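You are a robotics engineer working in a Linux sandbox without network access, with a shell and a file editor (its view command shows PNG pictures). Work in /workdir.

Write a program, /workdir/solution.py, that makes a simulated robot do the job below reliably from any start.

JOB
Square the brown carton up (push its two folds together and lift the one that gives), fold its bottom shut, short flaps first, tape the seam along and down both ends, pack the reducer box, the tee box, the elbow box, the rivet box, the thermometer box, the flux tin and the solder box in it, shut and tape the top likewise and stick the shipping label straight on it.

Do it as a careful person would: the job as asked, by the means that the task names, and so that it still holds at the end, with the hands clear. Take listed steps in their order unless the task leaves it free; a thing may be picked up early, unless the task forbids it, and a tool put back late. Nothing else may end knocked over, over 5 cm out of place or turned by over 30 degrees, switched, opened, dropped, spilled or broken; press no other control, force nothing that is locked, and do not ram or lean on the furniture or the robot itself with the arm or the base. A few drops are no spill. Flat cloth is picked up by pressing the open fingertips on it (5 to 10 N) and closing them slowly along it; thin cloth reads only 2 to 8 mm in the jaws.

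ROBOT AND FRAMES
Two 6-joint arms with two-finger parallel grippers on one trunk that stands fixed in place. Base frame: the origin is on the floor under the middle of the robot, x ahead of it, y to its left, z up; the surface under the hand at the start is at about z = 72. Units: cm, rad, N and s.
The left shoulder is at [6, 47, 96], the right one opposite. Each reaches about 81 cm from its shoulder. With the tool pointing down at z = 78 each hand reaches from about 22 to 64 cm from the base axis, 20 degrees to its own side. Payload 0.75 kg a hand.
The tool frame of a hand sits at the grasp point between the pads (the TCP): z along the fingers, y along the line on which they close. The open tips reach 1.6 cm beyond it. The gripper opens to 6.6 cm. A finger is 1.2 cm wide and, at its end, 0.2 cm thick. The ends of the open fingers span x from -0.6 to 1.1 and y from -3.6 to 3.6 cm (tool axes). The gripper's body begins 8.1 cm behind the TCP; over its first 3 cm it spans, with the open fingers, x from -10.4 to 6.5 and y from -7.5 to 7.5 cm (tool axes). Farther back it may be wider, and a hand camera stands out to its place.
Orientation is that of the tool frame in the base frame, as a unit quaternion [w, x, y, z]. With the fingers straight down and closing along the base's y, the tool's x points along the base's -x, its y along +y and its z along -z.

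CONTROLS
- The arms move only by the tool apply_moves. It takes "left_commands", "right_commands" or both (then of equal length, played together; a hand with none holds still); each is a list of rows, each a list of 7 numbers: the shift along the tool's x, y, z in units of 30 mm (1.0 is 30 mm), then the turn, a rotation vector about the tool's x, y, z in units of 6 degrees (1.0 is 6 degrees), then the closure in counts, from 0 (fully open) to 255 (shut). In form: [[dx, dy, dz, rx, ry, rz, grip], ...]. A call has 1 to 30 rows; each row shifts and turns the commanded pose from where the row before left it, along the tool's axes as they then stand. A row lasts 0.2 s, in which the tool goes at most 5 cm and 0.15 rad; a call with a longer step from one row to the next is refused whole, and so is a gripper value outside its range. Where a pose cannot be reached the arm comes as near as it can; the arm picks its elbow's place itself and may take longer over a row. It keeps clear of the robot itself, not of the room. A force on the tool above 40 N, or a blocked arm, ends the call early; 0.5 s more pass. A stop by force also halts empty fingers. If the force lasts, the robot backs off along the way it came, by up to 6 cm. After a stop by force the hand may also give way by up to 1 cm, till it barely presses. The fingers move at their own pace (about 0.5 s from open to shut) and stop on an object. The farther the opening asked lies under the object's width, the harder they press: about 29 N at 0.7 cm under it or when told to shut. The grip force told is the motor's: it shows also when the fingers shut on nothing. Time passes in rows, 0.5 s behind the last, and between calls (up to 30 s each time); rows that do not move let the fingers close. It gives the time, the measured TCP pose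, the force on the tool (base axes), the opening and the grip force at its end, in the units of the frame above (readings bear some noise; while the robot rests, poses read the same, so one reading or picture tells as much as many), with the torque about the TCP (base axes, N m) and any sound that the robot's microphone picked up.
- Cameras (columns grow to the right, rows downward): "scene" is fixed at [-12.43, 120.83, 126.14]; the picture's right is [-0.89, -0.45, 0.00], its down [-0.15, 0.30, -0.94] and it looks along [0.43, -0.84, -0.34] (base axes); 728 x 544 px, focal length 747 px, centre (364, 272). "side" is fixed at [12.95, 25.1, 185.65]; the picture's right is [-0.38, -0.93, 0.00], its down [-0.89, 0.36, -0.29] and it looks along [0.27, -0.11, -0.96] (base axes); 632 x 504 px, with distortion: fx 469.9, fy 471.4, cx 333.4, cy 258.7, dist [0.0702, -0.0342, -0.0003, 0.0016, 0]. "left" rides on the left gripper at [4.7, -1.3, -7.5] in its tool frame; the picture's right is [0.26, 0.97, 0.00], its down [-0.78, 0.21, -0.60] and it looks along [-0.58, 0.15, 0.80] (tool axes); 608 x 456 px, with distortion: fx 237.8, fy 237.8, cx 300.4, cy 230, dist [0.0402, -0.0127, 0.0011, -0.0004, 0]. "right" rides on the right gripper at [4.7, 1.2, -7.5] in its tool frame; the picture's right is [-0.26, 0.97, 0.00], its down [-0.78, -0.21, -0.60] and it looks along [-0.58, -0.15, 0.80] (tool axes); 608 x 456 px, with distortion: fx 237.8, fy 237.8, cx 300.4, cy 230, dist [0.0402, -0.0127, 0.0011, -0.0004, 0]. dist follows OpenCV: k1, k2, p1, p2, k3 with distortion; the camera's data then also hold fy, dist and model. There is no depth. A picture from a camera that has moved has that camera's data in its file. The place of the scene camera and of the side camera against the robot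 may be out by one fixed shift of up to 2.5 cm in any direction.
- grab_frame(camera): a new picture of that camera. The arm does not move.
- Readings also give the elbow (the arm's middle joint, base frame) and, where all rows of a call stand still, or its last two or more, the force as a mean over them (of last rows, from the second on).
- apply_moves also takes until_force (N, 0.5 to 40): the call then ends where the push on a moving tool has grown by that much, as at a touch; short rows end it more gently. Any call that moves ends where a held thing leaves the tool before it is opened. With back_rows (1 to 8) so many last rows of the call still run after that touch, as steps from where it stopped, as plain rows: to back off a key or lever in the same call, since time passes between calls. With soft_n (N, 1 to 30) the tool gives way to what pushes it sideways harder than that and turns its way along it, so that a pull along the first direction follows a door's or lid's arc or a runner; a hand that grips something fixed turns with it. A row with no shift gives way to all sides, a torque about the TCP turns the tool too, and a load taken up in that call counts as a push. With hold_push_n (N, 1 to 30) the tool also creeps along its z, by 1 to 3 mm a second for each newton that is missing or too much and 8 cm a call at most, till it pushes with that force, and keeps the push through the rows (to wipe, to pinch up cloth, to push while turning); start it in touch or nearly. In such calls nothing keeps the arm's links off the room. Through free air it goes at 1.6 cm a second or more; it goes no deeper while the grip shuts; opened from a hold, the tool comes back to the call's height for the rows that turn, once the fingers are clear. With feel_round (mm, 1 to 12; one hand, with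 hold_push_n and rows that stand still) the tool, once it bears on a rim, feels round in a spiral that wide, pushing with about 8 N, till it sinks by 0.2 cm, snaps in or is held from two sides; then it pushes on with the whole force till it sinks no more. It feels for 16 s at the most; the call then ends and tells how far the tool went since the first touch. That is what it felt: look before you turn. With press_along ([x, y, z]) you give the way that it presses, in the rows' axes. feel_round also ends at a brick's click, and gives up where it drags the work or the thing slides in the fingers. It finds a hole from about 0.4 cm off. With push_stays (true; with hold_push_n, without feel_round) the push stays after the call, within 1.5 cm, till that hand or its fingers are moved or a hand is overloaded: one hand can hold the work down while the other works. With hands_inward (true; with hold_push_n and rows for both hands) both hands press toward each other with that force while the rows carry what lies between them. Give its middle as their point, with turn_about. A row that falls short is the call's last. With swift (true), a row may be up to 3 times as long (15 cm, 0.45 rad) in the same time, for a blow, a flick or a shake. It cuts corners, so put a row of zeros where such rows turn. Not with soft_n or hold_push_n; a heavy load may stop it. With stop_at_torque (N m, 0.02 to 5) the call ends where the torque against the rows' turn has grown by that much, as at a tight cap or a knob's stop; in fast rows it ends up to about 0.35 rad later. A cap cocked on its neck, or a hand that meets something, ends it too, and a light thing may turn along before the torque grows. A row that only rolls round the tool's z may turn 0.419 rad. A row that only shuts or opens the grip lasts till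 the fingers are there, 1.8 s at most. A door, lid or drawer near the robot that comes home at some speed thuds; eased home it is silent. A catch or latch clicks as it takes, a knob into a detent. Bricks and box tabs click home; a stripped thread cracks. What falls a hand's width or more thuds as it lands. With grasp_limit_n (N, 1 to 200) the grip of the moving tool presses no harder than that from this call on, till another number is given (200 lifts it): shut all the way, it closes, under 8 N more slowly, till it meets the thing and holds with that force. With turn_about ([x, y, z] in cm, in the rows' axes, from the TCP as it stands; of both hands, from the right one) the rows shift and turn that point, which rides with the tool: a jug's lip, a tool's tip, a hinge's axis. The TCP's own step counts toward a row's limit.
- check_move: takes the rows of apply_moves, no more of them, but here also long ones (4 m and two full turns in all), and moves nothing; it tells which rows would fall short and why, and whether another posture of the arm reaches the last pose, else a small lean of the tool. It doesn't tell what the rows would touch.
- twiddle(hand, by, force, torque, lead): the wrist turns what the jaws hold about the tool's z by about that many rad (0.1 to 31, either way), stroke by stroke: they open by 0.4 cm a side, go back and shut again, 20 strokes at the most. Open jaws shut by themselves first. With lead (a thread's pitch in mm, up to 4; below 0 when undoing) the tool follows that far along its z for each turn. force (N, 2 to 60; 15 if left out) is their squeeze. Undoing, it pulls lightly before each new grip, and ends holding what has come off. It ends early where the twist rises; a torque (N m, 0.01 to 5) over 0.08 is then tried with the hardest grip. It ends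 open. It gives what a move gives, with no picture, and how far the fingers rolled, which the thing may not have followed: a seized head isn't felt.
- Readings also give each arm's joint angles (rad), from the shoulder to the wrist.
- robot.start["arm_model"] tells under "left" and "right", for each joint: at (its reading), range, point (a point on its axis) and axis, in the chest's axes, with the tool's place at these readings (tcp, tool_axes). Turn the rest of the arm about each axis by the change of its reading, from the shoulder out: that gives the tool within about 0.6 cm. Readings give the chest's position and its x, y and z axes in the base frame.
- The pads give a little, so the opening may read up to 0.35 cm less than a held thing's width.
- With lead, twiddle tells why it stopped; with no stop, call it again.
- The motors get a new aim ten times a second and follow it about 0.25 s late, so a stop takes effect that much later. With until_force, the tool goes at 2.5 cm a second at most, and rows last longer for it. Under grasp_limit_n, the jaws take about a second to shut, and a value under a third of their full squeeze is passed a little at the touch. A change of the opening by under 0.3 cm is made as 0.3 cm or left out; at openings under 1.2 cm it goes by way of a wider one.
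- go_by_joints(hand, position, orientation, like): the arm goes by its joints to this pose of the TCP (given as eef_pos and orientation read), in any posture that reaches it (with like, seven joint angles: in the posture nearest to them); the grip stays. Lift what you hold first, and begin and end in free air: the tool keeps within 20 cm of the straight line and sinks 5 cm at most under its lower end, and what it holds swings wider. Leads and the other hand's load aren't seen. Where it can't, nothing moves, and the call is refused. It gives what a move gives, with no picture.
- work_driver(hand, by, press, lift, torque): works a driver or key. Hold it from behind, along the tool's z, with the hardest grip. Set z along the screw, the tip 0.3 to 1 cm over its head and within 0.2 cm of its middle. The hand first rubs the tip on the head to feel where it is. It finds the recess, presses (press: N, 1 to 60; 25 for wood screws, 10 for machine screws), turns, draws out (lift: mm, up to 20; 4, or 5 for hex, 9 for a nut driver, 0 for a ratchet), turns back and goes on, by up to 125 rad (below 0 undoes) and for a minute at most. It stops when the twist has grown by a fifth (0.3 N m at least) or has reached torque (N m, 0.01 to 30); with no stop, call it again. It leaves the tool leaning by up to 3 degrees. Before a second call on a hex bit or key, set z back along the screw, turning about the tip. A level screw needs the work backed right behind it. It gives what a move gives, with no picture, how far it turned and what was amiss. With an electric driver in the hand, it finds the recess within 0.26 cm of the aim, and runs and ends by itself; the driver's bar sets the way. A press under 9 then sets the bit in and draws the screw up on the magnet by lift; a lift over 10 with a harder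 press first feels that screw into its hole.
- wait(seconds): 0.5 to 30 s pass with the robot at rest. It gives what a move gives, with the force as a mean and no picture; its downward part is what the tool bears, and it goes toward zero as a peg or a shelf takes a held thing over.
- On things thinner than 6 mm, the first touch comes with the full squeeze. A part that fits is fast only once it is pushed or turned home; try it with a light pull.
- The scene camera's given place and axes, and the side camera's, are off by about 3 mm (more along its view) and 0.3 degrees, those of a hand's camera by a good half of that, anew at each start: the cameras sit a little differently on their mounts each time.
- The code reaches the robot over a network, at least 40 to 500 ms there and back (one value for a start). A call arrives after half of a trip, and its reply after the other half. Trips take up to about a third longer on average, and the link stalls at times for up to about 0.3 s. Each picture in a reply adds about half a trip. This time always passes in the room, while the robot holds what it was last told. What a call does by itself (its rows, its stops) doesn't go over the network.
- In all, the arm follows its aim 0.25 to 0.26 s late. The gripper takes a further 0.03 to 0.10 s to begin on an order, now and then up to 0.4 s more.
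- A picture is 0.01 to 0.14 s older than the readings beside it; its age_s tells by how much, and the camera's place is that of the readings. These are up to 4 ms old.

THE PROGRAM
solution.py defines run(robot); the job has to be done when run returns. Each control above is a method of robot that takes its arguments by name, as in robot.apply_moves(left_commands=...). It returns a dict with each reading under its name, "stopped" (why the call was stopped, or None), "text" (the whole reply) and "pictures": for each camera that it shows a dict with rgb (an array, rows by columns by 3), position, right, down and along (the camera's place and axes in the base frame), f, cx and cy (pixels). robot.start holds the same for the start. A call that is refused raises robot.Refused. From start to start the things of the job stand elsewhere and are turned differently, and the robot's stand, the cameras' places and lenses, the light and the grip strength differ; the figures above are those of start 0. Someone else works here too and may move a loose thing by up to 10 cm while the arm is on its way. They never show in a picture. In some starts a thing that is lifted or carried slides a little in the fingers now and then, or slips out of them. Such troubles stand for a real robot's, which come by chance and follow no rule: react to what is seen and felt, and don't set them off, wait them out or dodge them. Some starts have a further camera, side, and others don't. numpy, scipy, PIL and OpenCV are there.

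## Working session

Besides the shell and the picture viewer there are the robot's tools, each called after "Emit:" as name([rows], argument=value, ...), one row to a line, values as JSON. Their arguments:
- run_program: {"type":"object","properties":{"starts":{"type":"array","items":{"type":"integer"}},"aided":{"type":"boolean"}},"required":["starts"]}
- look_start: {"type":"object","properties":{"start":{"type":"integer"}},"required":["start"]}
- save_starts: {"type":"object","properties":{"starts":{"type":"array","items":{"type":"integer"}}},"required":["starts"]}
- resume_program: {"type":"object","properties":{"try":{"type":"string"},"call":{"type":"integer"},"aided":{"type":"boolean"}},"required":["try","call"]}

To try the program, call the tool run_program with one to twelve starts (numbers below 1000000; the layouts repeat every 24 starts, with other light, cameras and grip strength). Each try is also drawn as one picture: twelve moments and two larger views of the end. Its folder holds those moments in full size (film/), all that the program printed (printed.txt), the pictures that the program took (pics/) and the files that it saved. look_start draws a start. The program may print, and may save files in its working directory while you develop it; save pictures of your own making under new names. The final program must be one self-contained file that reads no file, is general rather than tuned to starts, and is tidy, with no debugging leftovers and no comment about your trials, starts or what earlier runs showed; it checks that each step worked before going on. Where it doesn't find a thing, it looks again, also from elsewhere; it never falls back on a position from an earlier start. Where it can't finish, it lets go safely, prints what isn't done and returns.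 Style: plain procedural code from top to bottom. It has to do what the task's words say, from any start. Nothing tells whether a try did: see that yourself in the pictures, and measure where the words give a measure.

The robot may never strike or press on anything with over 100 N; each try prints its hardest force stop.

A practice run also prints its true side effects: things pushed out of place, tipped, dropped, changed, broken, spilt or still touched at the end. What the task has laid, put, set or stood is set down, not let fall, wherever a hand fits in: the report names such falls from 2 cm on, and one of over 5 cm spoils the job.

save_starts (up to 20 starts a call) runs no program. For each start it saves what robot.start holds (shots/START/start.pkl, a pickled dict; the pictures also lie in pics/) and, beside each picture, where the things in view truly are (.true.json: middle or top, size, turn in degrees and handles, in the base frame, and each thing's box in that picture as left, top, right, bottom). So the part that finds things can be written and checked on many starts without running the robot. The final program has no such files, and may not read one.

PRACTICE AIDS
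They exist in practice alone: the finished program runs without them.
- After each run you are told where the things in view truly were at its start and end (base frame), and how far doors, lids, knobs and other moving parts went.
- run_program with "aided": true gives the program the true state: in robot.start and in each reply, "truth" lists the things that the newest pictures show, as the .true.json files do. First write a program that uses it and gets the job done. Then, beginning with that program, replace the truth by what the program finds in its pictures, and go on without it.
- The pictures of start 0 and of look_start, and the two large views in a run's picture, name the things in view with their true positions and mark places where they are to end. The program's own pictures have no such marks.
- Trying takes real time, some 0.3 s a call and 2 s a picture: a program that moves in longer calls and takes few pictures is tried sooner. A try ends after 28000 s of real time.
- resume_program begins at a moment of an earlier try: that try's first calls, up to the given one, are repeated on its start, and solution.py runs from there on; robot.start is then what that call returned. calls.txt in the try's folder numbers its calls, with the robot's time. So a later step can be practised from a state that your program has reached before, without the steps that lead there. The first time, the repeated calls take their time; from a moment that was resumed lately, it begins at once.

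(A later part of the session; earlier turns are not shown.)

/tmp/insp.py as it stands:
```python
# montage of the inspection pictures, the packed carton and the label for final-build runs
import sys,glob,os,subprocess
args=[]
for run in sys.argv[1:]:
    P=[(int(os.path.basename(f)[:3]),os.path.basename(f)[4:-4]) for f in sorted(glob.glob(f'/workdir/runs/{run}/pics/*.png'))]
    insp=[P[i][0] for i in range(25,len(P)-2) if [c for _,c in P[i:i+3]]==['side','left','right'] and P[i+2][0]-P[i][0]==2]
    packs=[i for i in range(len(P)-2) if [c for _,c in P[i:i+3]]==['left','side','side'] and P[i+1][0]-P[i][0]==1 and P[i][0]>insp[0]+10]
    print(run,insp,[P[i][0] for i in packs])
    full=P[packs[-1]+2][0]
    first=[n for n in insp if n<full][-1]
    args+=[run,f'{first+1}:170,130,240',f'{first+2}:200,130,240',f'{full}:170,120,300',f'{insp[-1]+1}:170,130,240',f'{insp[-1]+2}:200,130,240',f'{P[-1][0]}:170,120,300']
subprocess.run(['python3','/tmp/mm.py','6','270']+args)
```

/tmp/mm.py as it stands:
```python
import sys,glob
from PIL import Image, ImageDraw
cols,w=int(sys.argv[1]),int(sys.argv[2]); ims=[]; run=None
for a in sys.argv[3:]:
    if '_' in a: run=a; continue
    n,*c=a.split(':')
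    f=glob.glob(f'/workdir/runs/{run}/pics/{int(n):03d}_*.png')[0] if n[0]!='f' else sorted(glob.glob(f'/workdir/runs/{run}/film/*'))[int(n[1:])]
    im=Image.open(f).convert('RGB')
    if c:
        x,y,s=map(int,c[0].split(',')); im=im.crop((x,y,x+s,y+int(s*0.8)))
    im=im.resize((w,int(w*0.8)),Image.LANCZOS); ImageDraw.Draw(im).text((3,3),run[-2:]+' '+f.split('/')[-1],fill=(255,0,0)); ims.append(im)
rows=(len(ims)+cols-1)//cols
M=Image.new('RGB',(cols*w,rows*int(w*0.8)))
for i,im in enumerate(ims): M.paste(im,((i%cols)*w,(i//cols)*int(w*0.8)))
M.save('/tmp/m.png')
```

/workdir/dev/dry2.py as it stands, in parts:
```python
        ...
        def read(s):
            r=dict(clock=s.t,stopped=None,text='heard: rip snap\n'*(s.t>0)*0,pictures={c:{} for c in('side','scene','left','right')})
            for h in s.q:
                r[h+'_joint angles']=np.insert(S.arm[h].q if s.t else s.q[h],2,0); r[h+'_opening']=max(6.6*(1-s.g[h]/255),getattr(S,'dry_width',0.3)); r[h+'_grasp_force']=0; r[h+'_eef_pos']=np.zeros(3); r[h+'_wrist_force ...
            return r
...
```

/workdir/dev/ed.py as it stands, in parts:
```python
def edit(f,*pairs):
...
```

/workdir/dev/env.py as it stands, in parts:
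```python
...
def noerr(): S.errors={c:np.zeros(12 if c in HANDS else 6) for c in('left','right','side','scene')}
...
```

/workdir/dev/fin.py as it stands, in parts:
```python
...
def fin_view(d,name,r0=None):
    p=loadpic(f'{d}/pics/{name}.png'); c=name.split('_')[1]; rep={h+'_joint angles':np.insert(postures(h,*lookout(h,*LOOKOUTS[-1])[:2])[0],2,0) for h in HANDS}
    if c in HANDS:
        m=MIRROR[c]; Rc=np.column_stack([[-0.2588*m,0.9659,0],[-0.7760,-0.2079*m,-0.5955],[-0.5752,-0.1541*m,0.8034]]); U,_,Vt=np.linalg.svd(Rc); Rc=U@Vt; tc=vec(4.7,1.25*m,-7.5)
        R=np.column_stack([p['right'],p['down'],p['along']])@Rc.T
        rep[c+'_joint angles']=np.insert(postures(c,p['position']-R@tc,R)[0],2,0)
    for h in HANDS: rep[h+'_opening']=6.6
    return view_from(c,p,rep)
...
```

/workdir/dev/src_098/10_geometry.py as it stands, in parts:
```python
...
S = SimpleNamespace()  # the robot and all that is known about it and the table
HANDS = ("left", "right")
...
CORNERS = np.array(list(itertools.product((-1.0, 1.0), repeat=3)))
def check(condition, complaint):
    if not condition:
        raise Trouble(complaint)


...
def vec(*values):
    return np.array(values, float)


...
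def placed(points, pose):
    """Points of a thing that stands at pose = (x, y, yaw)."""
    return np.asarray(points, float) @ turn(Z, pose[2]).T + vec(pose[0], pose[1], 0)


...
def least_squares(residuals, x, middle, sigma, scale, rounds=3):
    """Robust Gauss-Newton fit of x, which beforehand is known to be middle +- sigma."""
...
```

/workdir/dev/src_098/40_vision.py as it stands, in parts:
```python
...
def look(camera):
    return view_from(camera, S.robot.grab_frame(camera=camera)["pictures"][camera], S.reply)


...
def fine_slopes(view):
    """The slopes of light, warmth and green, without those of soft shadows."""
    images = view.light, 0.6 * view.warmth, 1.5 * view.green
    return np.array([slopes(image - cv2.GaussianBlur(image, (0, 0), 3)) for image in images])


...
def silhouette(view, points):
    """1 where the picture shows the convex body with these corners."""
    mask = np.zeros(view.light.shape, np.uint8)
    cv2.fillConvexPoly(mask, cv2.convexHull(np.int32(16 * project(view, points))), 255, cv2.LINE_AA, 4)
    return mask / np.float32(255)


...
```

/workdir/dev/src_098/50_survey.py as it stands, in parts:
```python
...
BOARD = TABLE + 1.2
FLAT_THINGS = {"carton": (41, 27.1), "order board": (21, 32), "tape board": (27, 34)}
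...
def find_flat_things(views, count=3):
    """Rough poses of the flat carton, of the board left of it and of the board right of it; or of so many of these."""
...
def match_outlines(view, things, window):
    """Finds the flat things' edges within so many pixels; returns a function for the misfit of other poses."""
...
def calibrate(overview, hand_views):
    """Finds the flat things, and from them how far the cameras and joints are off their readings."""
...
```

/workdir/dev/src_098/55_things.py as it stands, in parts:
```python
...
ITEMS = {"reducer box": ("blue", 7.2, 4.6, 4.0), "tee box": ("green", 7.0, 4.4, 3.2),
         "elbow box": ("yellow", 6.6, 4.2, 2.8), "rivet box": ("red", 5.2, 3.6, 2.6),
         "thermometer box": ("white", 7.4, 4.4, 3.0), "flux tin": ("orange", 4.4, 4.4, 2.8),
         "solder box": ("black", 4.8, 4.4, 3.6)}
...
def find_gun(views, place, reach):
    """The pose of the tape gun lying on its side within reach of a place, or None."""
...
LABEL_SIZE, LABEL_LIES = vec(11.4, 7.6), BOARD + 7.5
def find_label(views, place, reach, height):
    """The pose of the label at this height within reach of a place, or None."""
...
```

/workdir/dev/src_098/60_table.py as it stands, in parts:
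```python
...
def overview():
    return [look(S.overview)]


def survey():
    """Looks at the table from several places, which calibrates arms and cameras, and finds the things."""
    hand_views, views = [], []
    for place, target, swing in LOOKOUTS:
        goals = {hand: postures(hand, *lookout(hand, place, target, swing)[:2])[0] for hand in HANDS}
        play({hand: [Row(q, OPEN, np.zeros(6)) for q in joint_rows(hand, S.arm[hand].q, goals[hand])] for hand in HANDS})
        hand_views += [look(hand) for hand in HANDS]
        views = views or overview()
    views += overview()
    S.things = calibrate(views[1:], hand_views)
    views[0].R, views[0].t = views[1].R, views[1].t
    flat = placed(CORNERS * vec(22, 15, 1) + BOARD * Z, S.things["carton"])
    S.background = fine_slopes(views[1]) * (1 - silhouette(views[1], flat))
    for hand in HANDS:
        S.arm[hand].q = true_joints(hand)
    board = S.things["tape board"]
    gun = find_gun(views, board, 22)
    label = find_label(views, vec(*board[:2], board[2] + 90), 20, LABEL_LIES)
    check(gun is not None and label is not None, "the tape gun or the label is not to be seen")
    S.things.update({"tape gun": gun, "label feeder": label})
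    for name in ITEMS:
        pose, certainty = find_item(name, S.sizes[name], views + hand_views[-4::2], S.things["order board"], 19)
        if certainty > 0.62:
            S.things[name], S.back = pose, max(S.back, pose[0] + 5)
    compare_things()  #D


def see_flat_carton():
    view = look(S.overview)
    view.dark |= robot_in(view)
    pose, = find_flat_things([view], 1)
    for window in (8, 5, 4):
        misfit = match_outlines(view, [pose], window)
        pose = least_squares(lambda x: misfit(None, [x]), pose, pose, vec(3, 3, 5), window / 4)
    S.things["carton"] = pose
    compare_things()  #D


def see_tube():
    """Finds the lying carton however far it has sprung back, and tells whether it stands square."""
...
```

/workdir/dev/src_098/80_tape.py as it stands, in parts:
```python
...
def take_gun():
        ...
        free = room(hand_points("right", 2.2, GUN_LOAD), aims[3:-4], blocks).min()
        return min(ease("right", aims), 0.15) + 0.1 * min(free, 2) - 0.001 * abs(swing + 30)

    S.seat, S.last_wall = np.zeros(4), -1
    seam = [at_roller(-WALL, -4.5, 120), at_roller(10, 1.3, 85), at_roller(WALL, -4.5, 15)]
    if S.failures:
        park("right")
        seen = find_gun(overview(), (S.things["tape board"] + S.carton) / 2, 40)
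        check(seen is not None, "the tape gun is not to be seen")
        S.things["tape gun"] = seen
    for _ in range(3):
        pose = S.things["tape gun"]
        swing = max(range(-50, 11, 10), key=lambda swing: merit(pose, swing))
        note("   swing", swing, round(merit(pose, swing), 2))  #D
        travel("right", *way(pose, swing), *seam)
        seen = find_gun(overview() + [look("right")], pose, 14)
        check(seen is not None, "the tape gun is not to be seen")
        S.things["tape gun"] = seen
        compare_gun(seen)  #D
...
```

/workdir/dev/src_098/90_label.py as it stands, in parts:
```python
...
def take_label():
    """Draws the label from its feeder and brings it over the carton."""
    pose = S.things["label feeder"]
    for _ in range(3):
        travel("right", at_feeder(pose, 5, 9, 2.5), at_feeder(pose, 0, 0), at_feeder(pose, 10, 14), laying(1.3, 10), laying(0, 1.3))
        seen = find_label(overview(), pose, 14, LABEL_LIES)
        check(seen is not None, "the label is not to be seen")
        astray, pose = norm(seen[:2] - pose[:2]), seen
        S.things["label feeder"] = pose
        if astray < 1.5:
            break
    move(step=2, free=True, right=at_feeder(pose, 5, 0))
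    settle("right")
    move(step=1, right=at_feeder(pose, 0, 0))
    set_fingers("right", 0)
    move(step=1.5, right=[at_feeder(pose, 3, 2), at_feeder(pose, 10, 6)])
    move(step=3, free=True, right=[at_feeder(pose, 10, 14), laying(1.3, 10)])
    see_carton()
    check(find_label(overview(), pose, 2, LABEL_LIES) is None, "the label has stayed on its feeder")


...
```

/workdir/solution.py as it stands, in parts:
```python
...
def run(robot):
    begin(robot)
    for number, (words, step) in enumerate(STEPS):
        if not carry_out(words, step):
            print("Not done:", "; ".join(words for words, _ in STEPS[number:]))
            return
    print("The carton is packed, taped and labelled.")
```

```bash
cd /workdir; cat > /tmp/i.py <<'E'
exec(open('/workdir/dev/fin.py').read())
d='/workdir/runs/099_start78'
true_carton=truth_line=lambda:''
noerr(); S.overview='side'; S.wood,S.board,S.things,S.stance,S.back,S.background={}, {}, {}, None, 59.0, 0; S.failures=0; S.unsure=False
S.sizes = {name: item[1:] for name, item in ITEMS.items()} | {name: (*size, 0) for name, size in FLAT_THINGS.items()}
S.arm={h:SimpleNamespace(q=np.zeros(6),opening=0,load=[]) for h in HANDS}
N=[f.split('/')[-1][:-4] for f in sorted(glob.glob(d+'/pics/*.png'))][4:18]
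V=[fin_view(d,n) for n in N]; views=[v for v in V if v.camera=='side']; hv=[v for v in V if v.camera!='side']
S.things=calibrate(views[1:],hv); views[0].R, views[0].t = views[1].R, views[1].t
print(S.things); board = S.things["tape board"]
for name,vs in (('over',views),('+right',views+hv[1::2]),('right',hv[1::2]),('+last right',views+hv[-3::2])):
    print(name,find_gun(vs, board, 22),find_label(vs, vec(*board[:2], board[2] + 90), 20, LABEL_LIES))
flat = placed(CORNERS * vec(22, 15, 1) + BOARD * Z, S.things["carton"])
S.background = fine_slopes(views[1]) * (1 - silhouette(views[1], flat))
print('truth', placed((8.5,0,0),vec(39.8,15.1,-89)))
robot_in=lambda v: v.dark
for pic in ('064_side','119_side'):
    v=fin_view(d,pic); look=lambda c:v
    see_tube(); pose=S.things['carton']; print(pose)
    for window in (8, 5, 4):
        misfit = match_outlines(v, [pose], window)
        pose = least_squares(lambda x: misfit(None, [x]), pose, pose, vec(3, 3, 5), window / 4)
    print(pic,pose)
E
python3 /tmp/i.py
```

```text
   found carton [ 37.5   4.  -84. ] 0.29
   found order board [40.  49.5 30. ] 0.65
   found tape board [ 46.5 -30.  -76. ] 0.34
   calibrated 0.34 [ 37.82   3.85 -84.83  40.36  50.52  28.85  46.68 -30.69 -76.76] [ 0.87 -0.05  0.5  -1.19 -1.72  1.6 ] [ 0.35  0.16 -0.22 -0.7  -0.68 -1.52] [-0.65  1.78  0.83]
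{'carton': array([ 37.82,   3.85, -84.83]), 'order board': array([40.36, 50.52, 28.85]), 'tape board': array([ 46.68, -30.69, -76.76])}
   found label [ 55.3  -36.2   12.44] 0.44 0.44
over None [ 55.3  -36.2   12.44]
   found gun [ 44.18 -22.14  13.2 ] 0.57 0.53
   found label [ 55.   -35.8   13.24] 0.62 0.5
+right [ 44.18 -22.14  13.2 ] [ 55.   -35.8   13.24]
   found gun [ 44.18 -22.14  13.2 ] 0.68 0.53
   found label [ 55.   -35.8   13.24] 0.77 0.56
right [ 44.18 -22.14  13.2 ] [ 55.   -35.8   13.24]
   found gun [ 44.2  -22.15  12.8 ] 0.53 0.59
   found label [ 55.   -35.8   13.24] 0.57 0.47
+last right [ 44.2  -22.15  12.8 ] [ 55.   -35.8   13.24]
truth [39.95  6.6   0.  ]
   TUBE 2 [40.27 14.58 90.57] [0.7, 0.47, 0.32, 0.24]  
[ 40.35   6.08 -89.43]
064_side [ 40.21   6.03 -89.93]
   TUBE 2 [40.   14.98 90.97] [0.67, 0.49, 0.35, 0.27]  
[ 40.15   6.48 -89.03]
119_side [ 40.02   6.52 -89.3 ]
```

```bash
cd /workdir/dev; cat > /tmp/e.py <<'E'
exec(open('ed.py').read())
edit('60',
'''    gun = find_gun(views, board, 22)
    label = find_label(views, vec(*board[:2], board[2] + 90), 20, LABEL_LIES)
''','''    from_right = hand_views[1::2] if S.failures else []
    gun = find_gun(views + from_right, board, 22)
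    label = find_label(views + from_right, vec(*board[:2], board[2] + 90), 20, LABEL_LIES)
''',
'''    pose, = find_flat_things([view], 1)
''','''    try:
        pose, = find_flat_things([view], 1)
    except Trouble:  # the arms hide too much of its face, so it is sought by its edges
        check(not see_tube(), "the carton does not lie as it did")
        pose = S.things["carton"]
''')
edit('80',
'''        check(seen is not None, "the tape gun is not to be seen")
        S.things["tape gun"] = seen
    for _''','''        if seen is not None:
            S.things["tape gun"] = seen
        check("tape gun" in S.things, "the tape gun is not to be seen")
    for _''')
edit('90',
'''        seen = find_label(overview(), pose, 14, LABEL_LIES)
''','''        seen = find_label(overview(), pose, 14, LABEL_LIES)
        if seen is None:
            seen = find_label([look("right")], pose, 14, LABEL_LIES)
''')
E
python3 /tmp/e.py; sed -n '/^def stick_label/,$p' src/90_label.py; sed -n '/^def find_label/,$p' src/55_things.py; cd ..; python3 dev/build.py 7
```

```text
def stick_label():
    lying = S.failures and label_on_carton()
    if lying:
        travel("left", dabbing(lying[0], 4), dabbing(lying[0] - 5 * X, 0), dabbing(lying[0] + 5 * X, 0))
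        press_label_on(lying[0])
    else:
        take_label()
        lay_label()
        press_label_on(LABEL_PLACE)
    lying = label_on_carton()
    peek("scene"); true_label(); note("   label seen", lying)  #D
    check(lying, "the label is not on the carton")
    print(f"The label lies {abs(lying[1]):.0f} degrees off the carton's edges.")
def find_label(views, place, reach, height):
    """The pose of the label at this height within reach of a place, or None."""
    white = from_above(views, partial(coloured, colour="white"), height)
    pose, score = find_rectangle(white, LABEL_SIZE, place[2] + span(48, 4), near(place, reach), 1.0)
    if score < 0.3:
        return None
    edges = rims(block_faces((*-LABEL_SIZE / 2, height - 1), (*LABEL_SIZE / 2, height))[:1], 0.5)
    pose, share = locate(views, lambda eye: edges, pose, 1.2, 6)
    note("   found label", pose, round(score, 2), round(share, 2))  #D
    return pose if share > 0.3 else None

2532 lines
```

Emit:
run_program(starts=[78,6006], aided=true)

```text
start 78: the program ran to its end; ended at 332 s after 176 calls; force stops 2, the hardest at 40 N; side effects: order gun is still touched; picture: runs/100_start78/film.png
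truly, at the start (base frame, cm): brown carton middle [36.8, 12.4, 72.2], turned -85.0 degrees; reducer box middle [50.2, 42.9, 75.2], turned -149.0 degrees; brown carton inside top [32.3, 12.0, 80.8], turned -85.0 degrees; tee box middle [41.1, 37.9, 74.8], turned -154.0 degrees; elbow box middle [46.5, 49.7, 74.6], turned -150.0 degrees; rivet box middle [37.4, 44.7, 74.5], turned -147.0 degrees; thermometer box middle [42.7, 56.5, 74.7], turned -153.0 degrees; flux tin middle [33.6, 51.5, 74.6], turned -151.0 degrees; solder box middle [39.0, 63.4, 75.0], turned -148.0 degrees; shipping label middle [54.6, -35.8, 80.7], turned -77.0 degrees; brown carton back bottom flap middle [28.9, -5.3, 73.2], turned to 0.0 degrees (shut 90.0, open 0.0); brown carton front bottom flap middle [27.4, 11.6, 72.2], turned to 0.0 degrees (shut 90.0, open 0.0); brown carton left bottom flap middle [27.5, 15.1, 72.9], turned to 0.0 degrees (shut 90.0, open 0.0); brown carton back wall middle [38.3, -4.5, 73.2], turned to 178.0 degrees (shut 90.0, open 0.0); brown carton left wall middle [36.5, 15.9, 72.9], turned to 2.0 degrees (shut 90.0, open 0.0); brown carton back top flap middle [47.6, -3.6, 73.2], turned to 0.0 degrees (shut 90.0, open 0.0)
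truly, at the end (base frame, cm): brown carton middle [38.9, -2.7, 85.6], turned -22.0 degrees; reducer box middle [50.2, 42.9, 75.2], turned -149.0 degrees; tee box middle [41.1, 37.9, 74.8], turned -154.0 degrees; elbow box middle [46.5, 49.7, 74.6], turned -150.0 degrees; rivet box middle [37.4, 44.7, 74.5], turned -147.0 degrees; thermometer box middle [42.7, 56.5, 74.7], turned -153.0 degrees; flux tin middle [33.6, 51.5, 74.6], turned -151.0 degrees; solder box middle [39.0, 63.4, 75.0], turned -148.0 degrees; shipping label middle [54.6, -35.8, 80.7], turned -77.0 degrees; red tape gun middle [68.2, -10.7, 98.7], turned -145.0 degrees; brown carton right bottom flap middle [50.7, 2.0, 92.8], turned to 54.5 degrees (shut 90.0, open 0.0); brown carton right wall middle [53.9, 0.6, 85.6], turned to 87.0 degrees (shut 90.0, open 0.0); yellow polishing cloth middle [72.0, -3.4, 73.8], its own corners [[69.2, -2.3, 72.1], [67.7, -12.9, 73.2], [72.7, -10.6, 72.1], [81.1, 8.5, 72.1]], 31% lying open; brown carton front bottom flap middle [38.9, -2.8, 95.0], turned to -0.4 degrees (shut 90.0, open 0.0); brown carton back bottom flap middle [46.2, 13.0, 95.0], turned to -0.4 degrees (shut 90.0, open 0.0); brown carton right top flap middle [53.7, 0.6, 76.6], turned to 1.4 degrees (shut 90.0, open 0.0)
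truly, parts that move: brown carton back bottom flap turns from 90 (shut) to 0 (open) degrees: 0 at the start, -2.2 to 2.7 on the way, -0.4 at the end; brown carton front bottom flap turns from 90 (shut) to 0 (open) degrees: 0 at the start, -2.3 to 1.8 on the way, -0.4 at the end; brown carton left bottom flap turns from 90 (shut) to 0 (open) degrees: 0 at the start, 0 to 106.7 on the way, 55 at the end; brown carton back wall turns from 90 (shut) to 0 (open) degrees: 178 at the start, 89.6 to 178 on the way, 93 at the end; brown carton left wall turns from 90 (shut) to 0 (open) degrees: 2 at the start, 2 to 90.4 on the way, 87 at the end; brown carton back top flap turns from 90 (shut) to 0 (open) degrees: 0 at the start, 0 to 5.4 on the way, 5.4 at the end; brown carton left top flap turns from 90 (shut) to 0 (open) degrees: 0 at the start, 0 to 0 on the way, 0 at the end; brown carton front top flap turns from 90 (shut) to 0 (open) degrees: 0 at the start, -0.7 to 1.1 on the way, -0.7 at the end
Trying to look over the table: the tape gun or the label is not to be seen
Trying to fold the short bottom flaps and the far one: the right short flap does not stay in
Trying to fold the near bottom flap: the near flap does not stay in
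Trying to tape the bottom seam: the carton has moved
Not done: tape the bottom seam; turn the carton over; spread the top flaps; pack the reducer box; pack the tee box; pack the elbow box; pack the rivet box; pack the thermometer box; pack the flux tin; pack the solder box; fold the short top flaps and the far one; fold the near top flap; tape the top seam; stick the label on

start 6006: the program ran to its end; ended at 739 s after 358 calls; force stops 0; side effects: none; picture: runs/100_start6006/film.png
truly, at the start (base frame, cm): brown carton middle [36.8, 12.4, 72.2], turned -85.0 degrees; reducer box middle [50.2, 42.9, 75.2], turned -149.0 degrees; brown carton inside top [32.3, 12.0, 80.8], turned -85.0 degrees; tee box middle [41.1, 37.9, 74.8], turned -154.0 degrees; elbow box middle [46.5, 49.7, 74.6], turned -150.0 degrees; rivet box middle [37.4, 44.7, 74.5], turned -147.0 degrees; thermometer box middle [42.7, 56.5, 74.7], turned -153.0 degrees; flux tin middle [33.6, 51.5, 74.6], turned -151.0 degrees; solder box middle [39.0, 63.4, 75.0], turned -148.0 degrees; shipping label middle [54.6, -35.8, 80.7], turned -77.0 degrees; brown carton back bottom flap middle [28.9, -5.3, 73.2], turned to 0.0 degrees (shut 90.0, open 0.0); brown carton front bottom flap middle [27.4, 11.6, 72.2], turned to 0.0 degrees (shut 90.0, open 0.0); brown carton back wall middle [38.3, -4.5, 73.2], turned to 178.0 degrees (shut 90.0, open 0.0); brown carton left bottom flap middle [27.5, 15.1, 72.9], turned to 0.0 degrees (shut 90.0, open 0.0); brown carton left wall middle [36.5, 15.9, 72.9], turned to 2.0 degrees (shut 90.0, open 0.0); brown carton back top flap middle [47.6, -3.6, 73.2], turned to 0.0 degrees (shut 90.0, open 0.0)
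truly, at the end (base frame, cm): brown carton middle [35.0, -3.3, 85.6], turned -34.0 degrees; reducer box middle [50.2, 42.9, 75.2], turned -149.0 degrees; brown carton inside top [39.9, 3.8, 90.1], turned -34.0 degrees; tee box middle [41.1, 37.9, 74.8], turned -154.0 degrees; elbow box middle [46.5, 49.7, 74.6], turned -150.0 degrees; rivet box middle [37.4, 44.7, 74.5], turned -147.0 degrees; thermometer box middle [42.7, 56.5, 74.7], turned -153.0 degrees; flux tin middle [33.6, 51.5, 74.6], turned -151.0 degrees; solder box middle [39.0, 63.4, 75.0], turned -148.0 degrees; shipping label middle [54.6, -35.8, 80.7], turned -77.0 degrees; order board middle [40.0, 50.6, 72.6], turned -151.0 degrees; brown carton back bottom flap middle [45.1, 10.5, 95.0], turned to 3.2 degrees (shut 90.0, open 0.0); brown carton left wall middle [30.1, 10.5, 85.6], turned to 87.7 degrees (shut 90.0, open 0.0); brown carton left bottom flap middle [33.5, 8.0, 90.3], turned to 89.7 degrees (shut 90.0, open 0.0); tape board middle [46.2, -30.5, 72.6], turned -77.0 degrees; red tape gun middle [45.0, -23.0, 76.1], turned 14.0 degrees
truly, parts that move: brown carton back bottom flap turns from 90 (shut) to 0 (open) degrees: 0 at the start, 0 to 16 on the way, 3.2 at the end; brown carton front bottom flap turns from 90 (shut) to 0 (open) degrees: 0 at the start, -2.4 to 90.4 on the way, 53.4 at the end; brown carton back wall turns from 90 (shut) to 0 (open) degrees: 178 at the start, 90.7 to 178 on the way, 92.3 at the end; brown carton left bottom flap turns from 90 (shut) to 0 (open) degrees: 0 at the start, 0 to 113.3 on the way, 89.7 at the end; brown carton left wall turns from 90 (shut) to 0 (open) degrees: 2 at the start, 2 to 91.7 on the way, 87.7 at the end; brown carton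 back top flap turns from 90 (shut) to 0 (open) degrees: 0 at the start, -1 to 0.8 on the way, -1 at the end; brown carton left top flap turns from 90 (shut) to 0 (open) degrees: 0 at the start, 0 to 0 on the way, 0 at the end; brown carton front top flap turns from 90 (shut) to 0 (open) degrees: 0 at the start, -0.1 to 2.2 on the way, 1.6 at the end
Trying to look over the table: the tape gun or the label is not to be seen
Trying to fold the short bottom flaps and the far one: the fingers have missed the near flap
Trying to fold the short bottom flaps and the far one: the right short flap does not stay in
Trying to fold the short bottom flaps and the far one: the right short flap does not stay in
Trying to tape the bottom seam: the carton has moved
Trying to tape the bottom seam: the tape gun's roller is not over the seam
Trying to tape the bottom seam: the tape gun's roller is not over the seam
Trying to tape the bottom seam: the tape gun's roller is not over the seam
Trying to tape the bottom seam: the tape gun's roller is not over the seam
Not done: tape the bottom seam; turn the carton over; spread the top flaps; pack the reducer box; pack the tee box; pack the elbow box; pack the rivet box; pack the thermometer box; pack the flux tin; pack the solder box; fold the short top flaps and the far one; fold the near top flap; tape the top seam; stick the label on
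```

```bash
cd /workdir; cp -r dev/src dev/src_100; cp dev/solution_098.py solution.py; rm -rf dev/src; cp -r dev/src_098 dev/src; ls runs/099_start52; cmp solution.py dev/solution_098.py && echo same-as-tested; for f in runs/099_start52/*.py; do [ -f "$f" ] && cmp solution.py "$f" && echo "same as $f"; done; python3 -c "
import ast;s=open('solution.py').read();ast.parse(s);print(len(s.splitlines()),'lines; debug marks:',s.count('#D'),'; run defined:', 'def run(robot)' in s)"; python3 /tmp/insp.py 099_start52 099_start82 099_start63; grep "SEEN\|TROUBLE" runs/100_start78/log.txt | tail -9 | cut -c1-170
```

```text
calls.txt
film
film.png
pics
printed.txt
solution.py
same-as-tested
same as runs/099_start52/solution.py
2362 lines; debug marks: 0 ; run defined: True
099_start52 [211, 468] [329]
099_start82 [221, 486] [292, 355]
099_start63 [223, 465] [341]
[124] SEEN fold_near_flap:1804 [39.4 1.4 149.4] [85 85 34 0] 0.69 moved [0.4 -0.6 -0.6] err [0.1 -0.2 1.4] z 85.6 left b=55 right b=55
[132] SEEN fold_near_flap:1815 [40.1 2.8 152.4] [85 85 34 4] 0.58 moved [0.7 1.4 3 ] err [1 -1.2 -0.6] z 85.6 left b=55 left wall=87 right b=55
TROUBLE fold the near bottom flap the near flap does not stay in
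[139] SEEN fold_near_flap:1798 [39.7 2.8 151.8] [85 85 40 4] 0.65 moved [-0.4 0 -0.6] err [0.6 -1.2 -1.2] z 85.6 left b=55 left wall=87
[141] SEEN hold_near_flap:1725 [39.7 2.8 151.8] [85 85 40 4] 0.66 moved [0 0 0] err [0.6 -1.2 -1.2] z 85.6 left b=55 right b=55
[146] SEEN fold_near_flap:1804 [38.9 1.4 150.8] [85 85 32 2] 0.63 moved [-0.1 -0.6 0.8] err [0.5 -0.9 0.8] z 85.6 left b=55 right b=55
[154] SEEN fold_near_flap:1815 [43.2 4.1 157.6] [85 85 62 62] 0.43 moved [4.3 2.8 6.8] err [0.6 -1 -0.4] z 85.6 back t=5 left b=55 left wall=87 right b=54
[165] SEEN run_tape:2061 [50.4 -5.1 160.7] [85 85 62 62] 0.33 moved [7.2 -9.2 3.1] err [7.8 -10.2 2.7] z 85.6 left b=55 left wall=87 right b=54
TROUBLE tape the bottom seam the carton has moved
```

View /tmp/m.png

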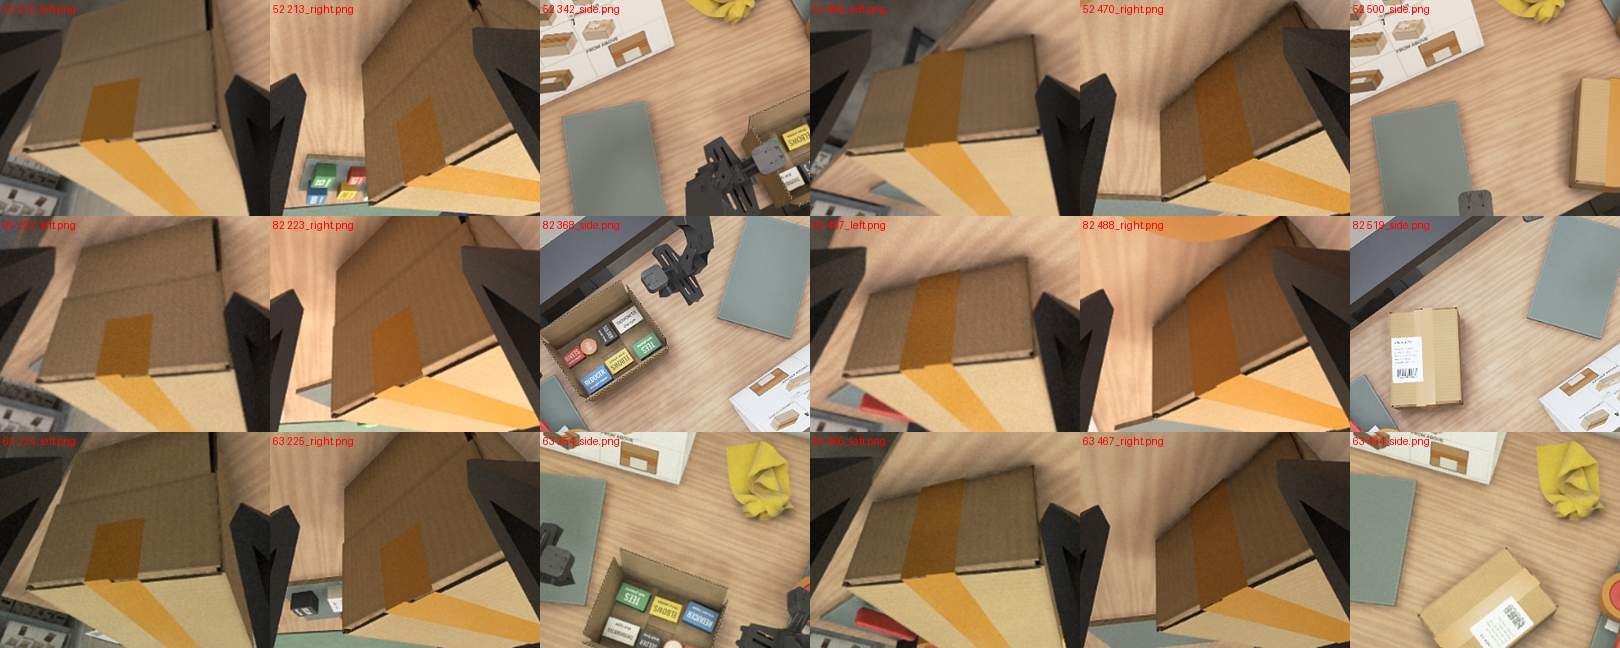

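```bash
cd /workdir; python3 /tmp/mm.py 4 380 099_start52 342:360,190,220 500:360,150,220 099_start63 354:190,230,220 494:190,210,220
```

```text
(no output)
```

View /tmp/m.png

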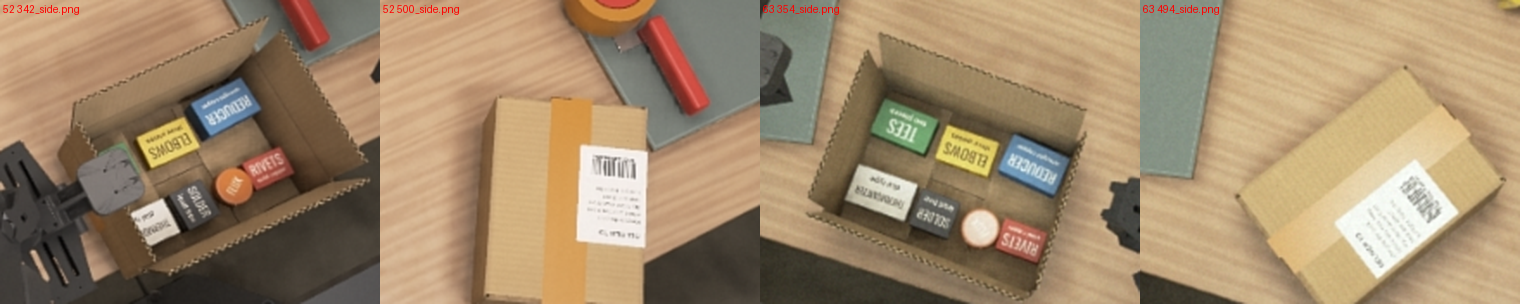

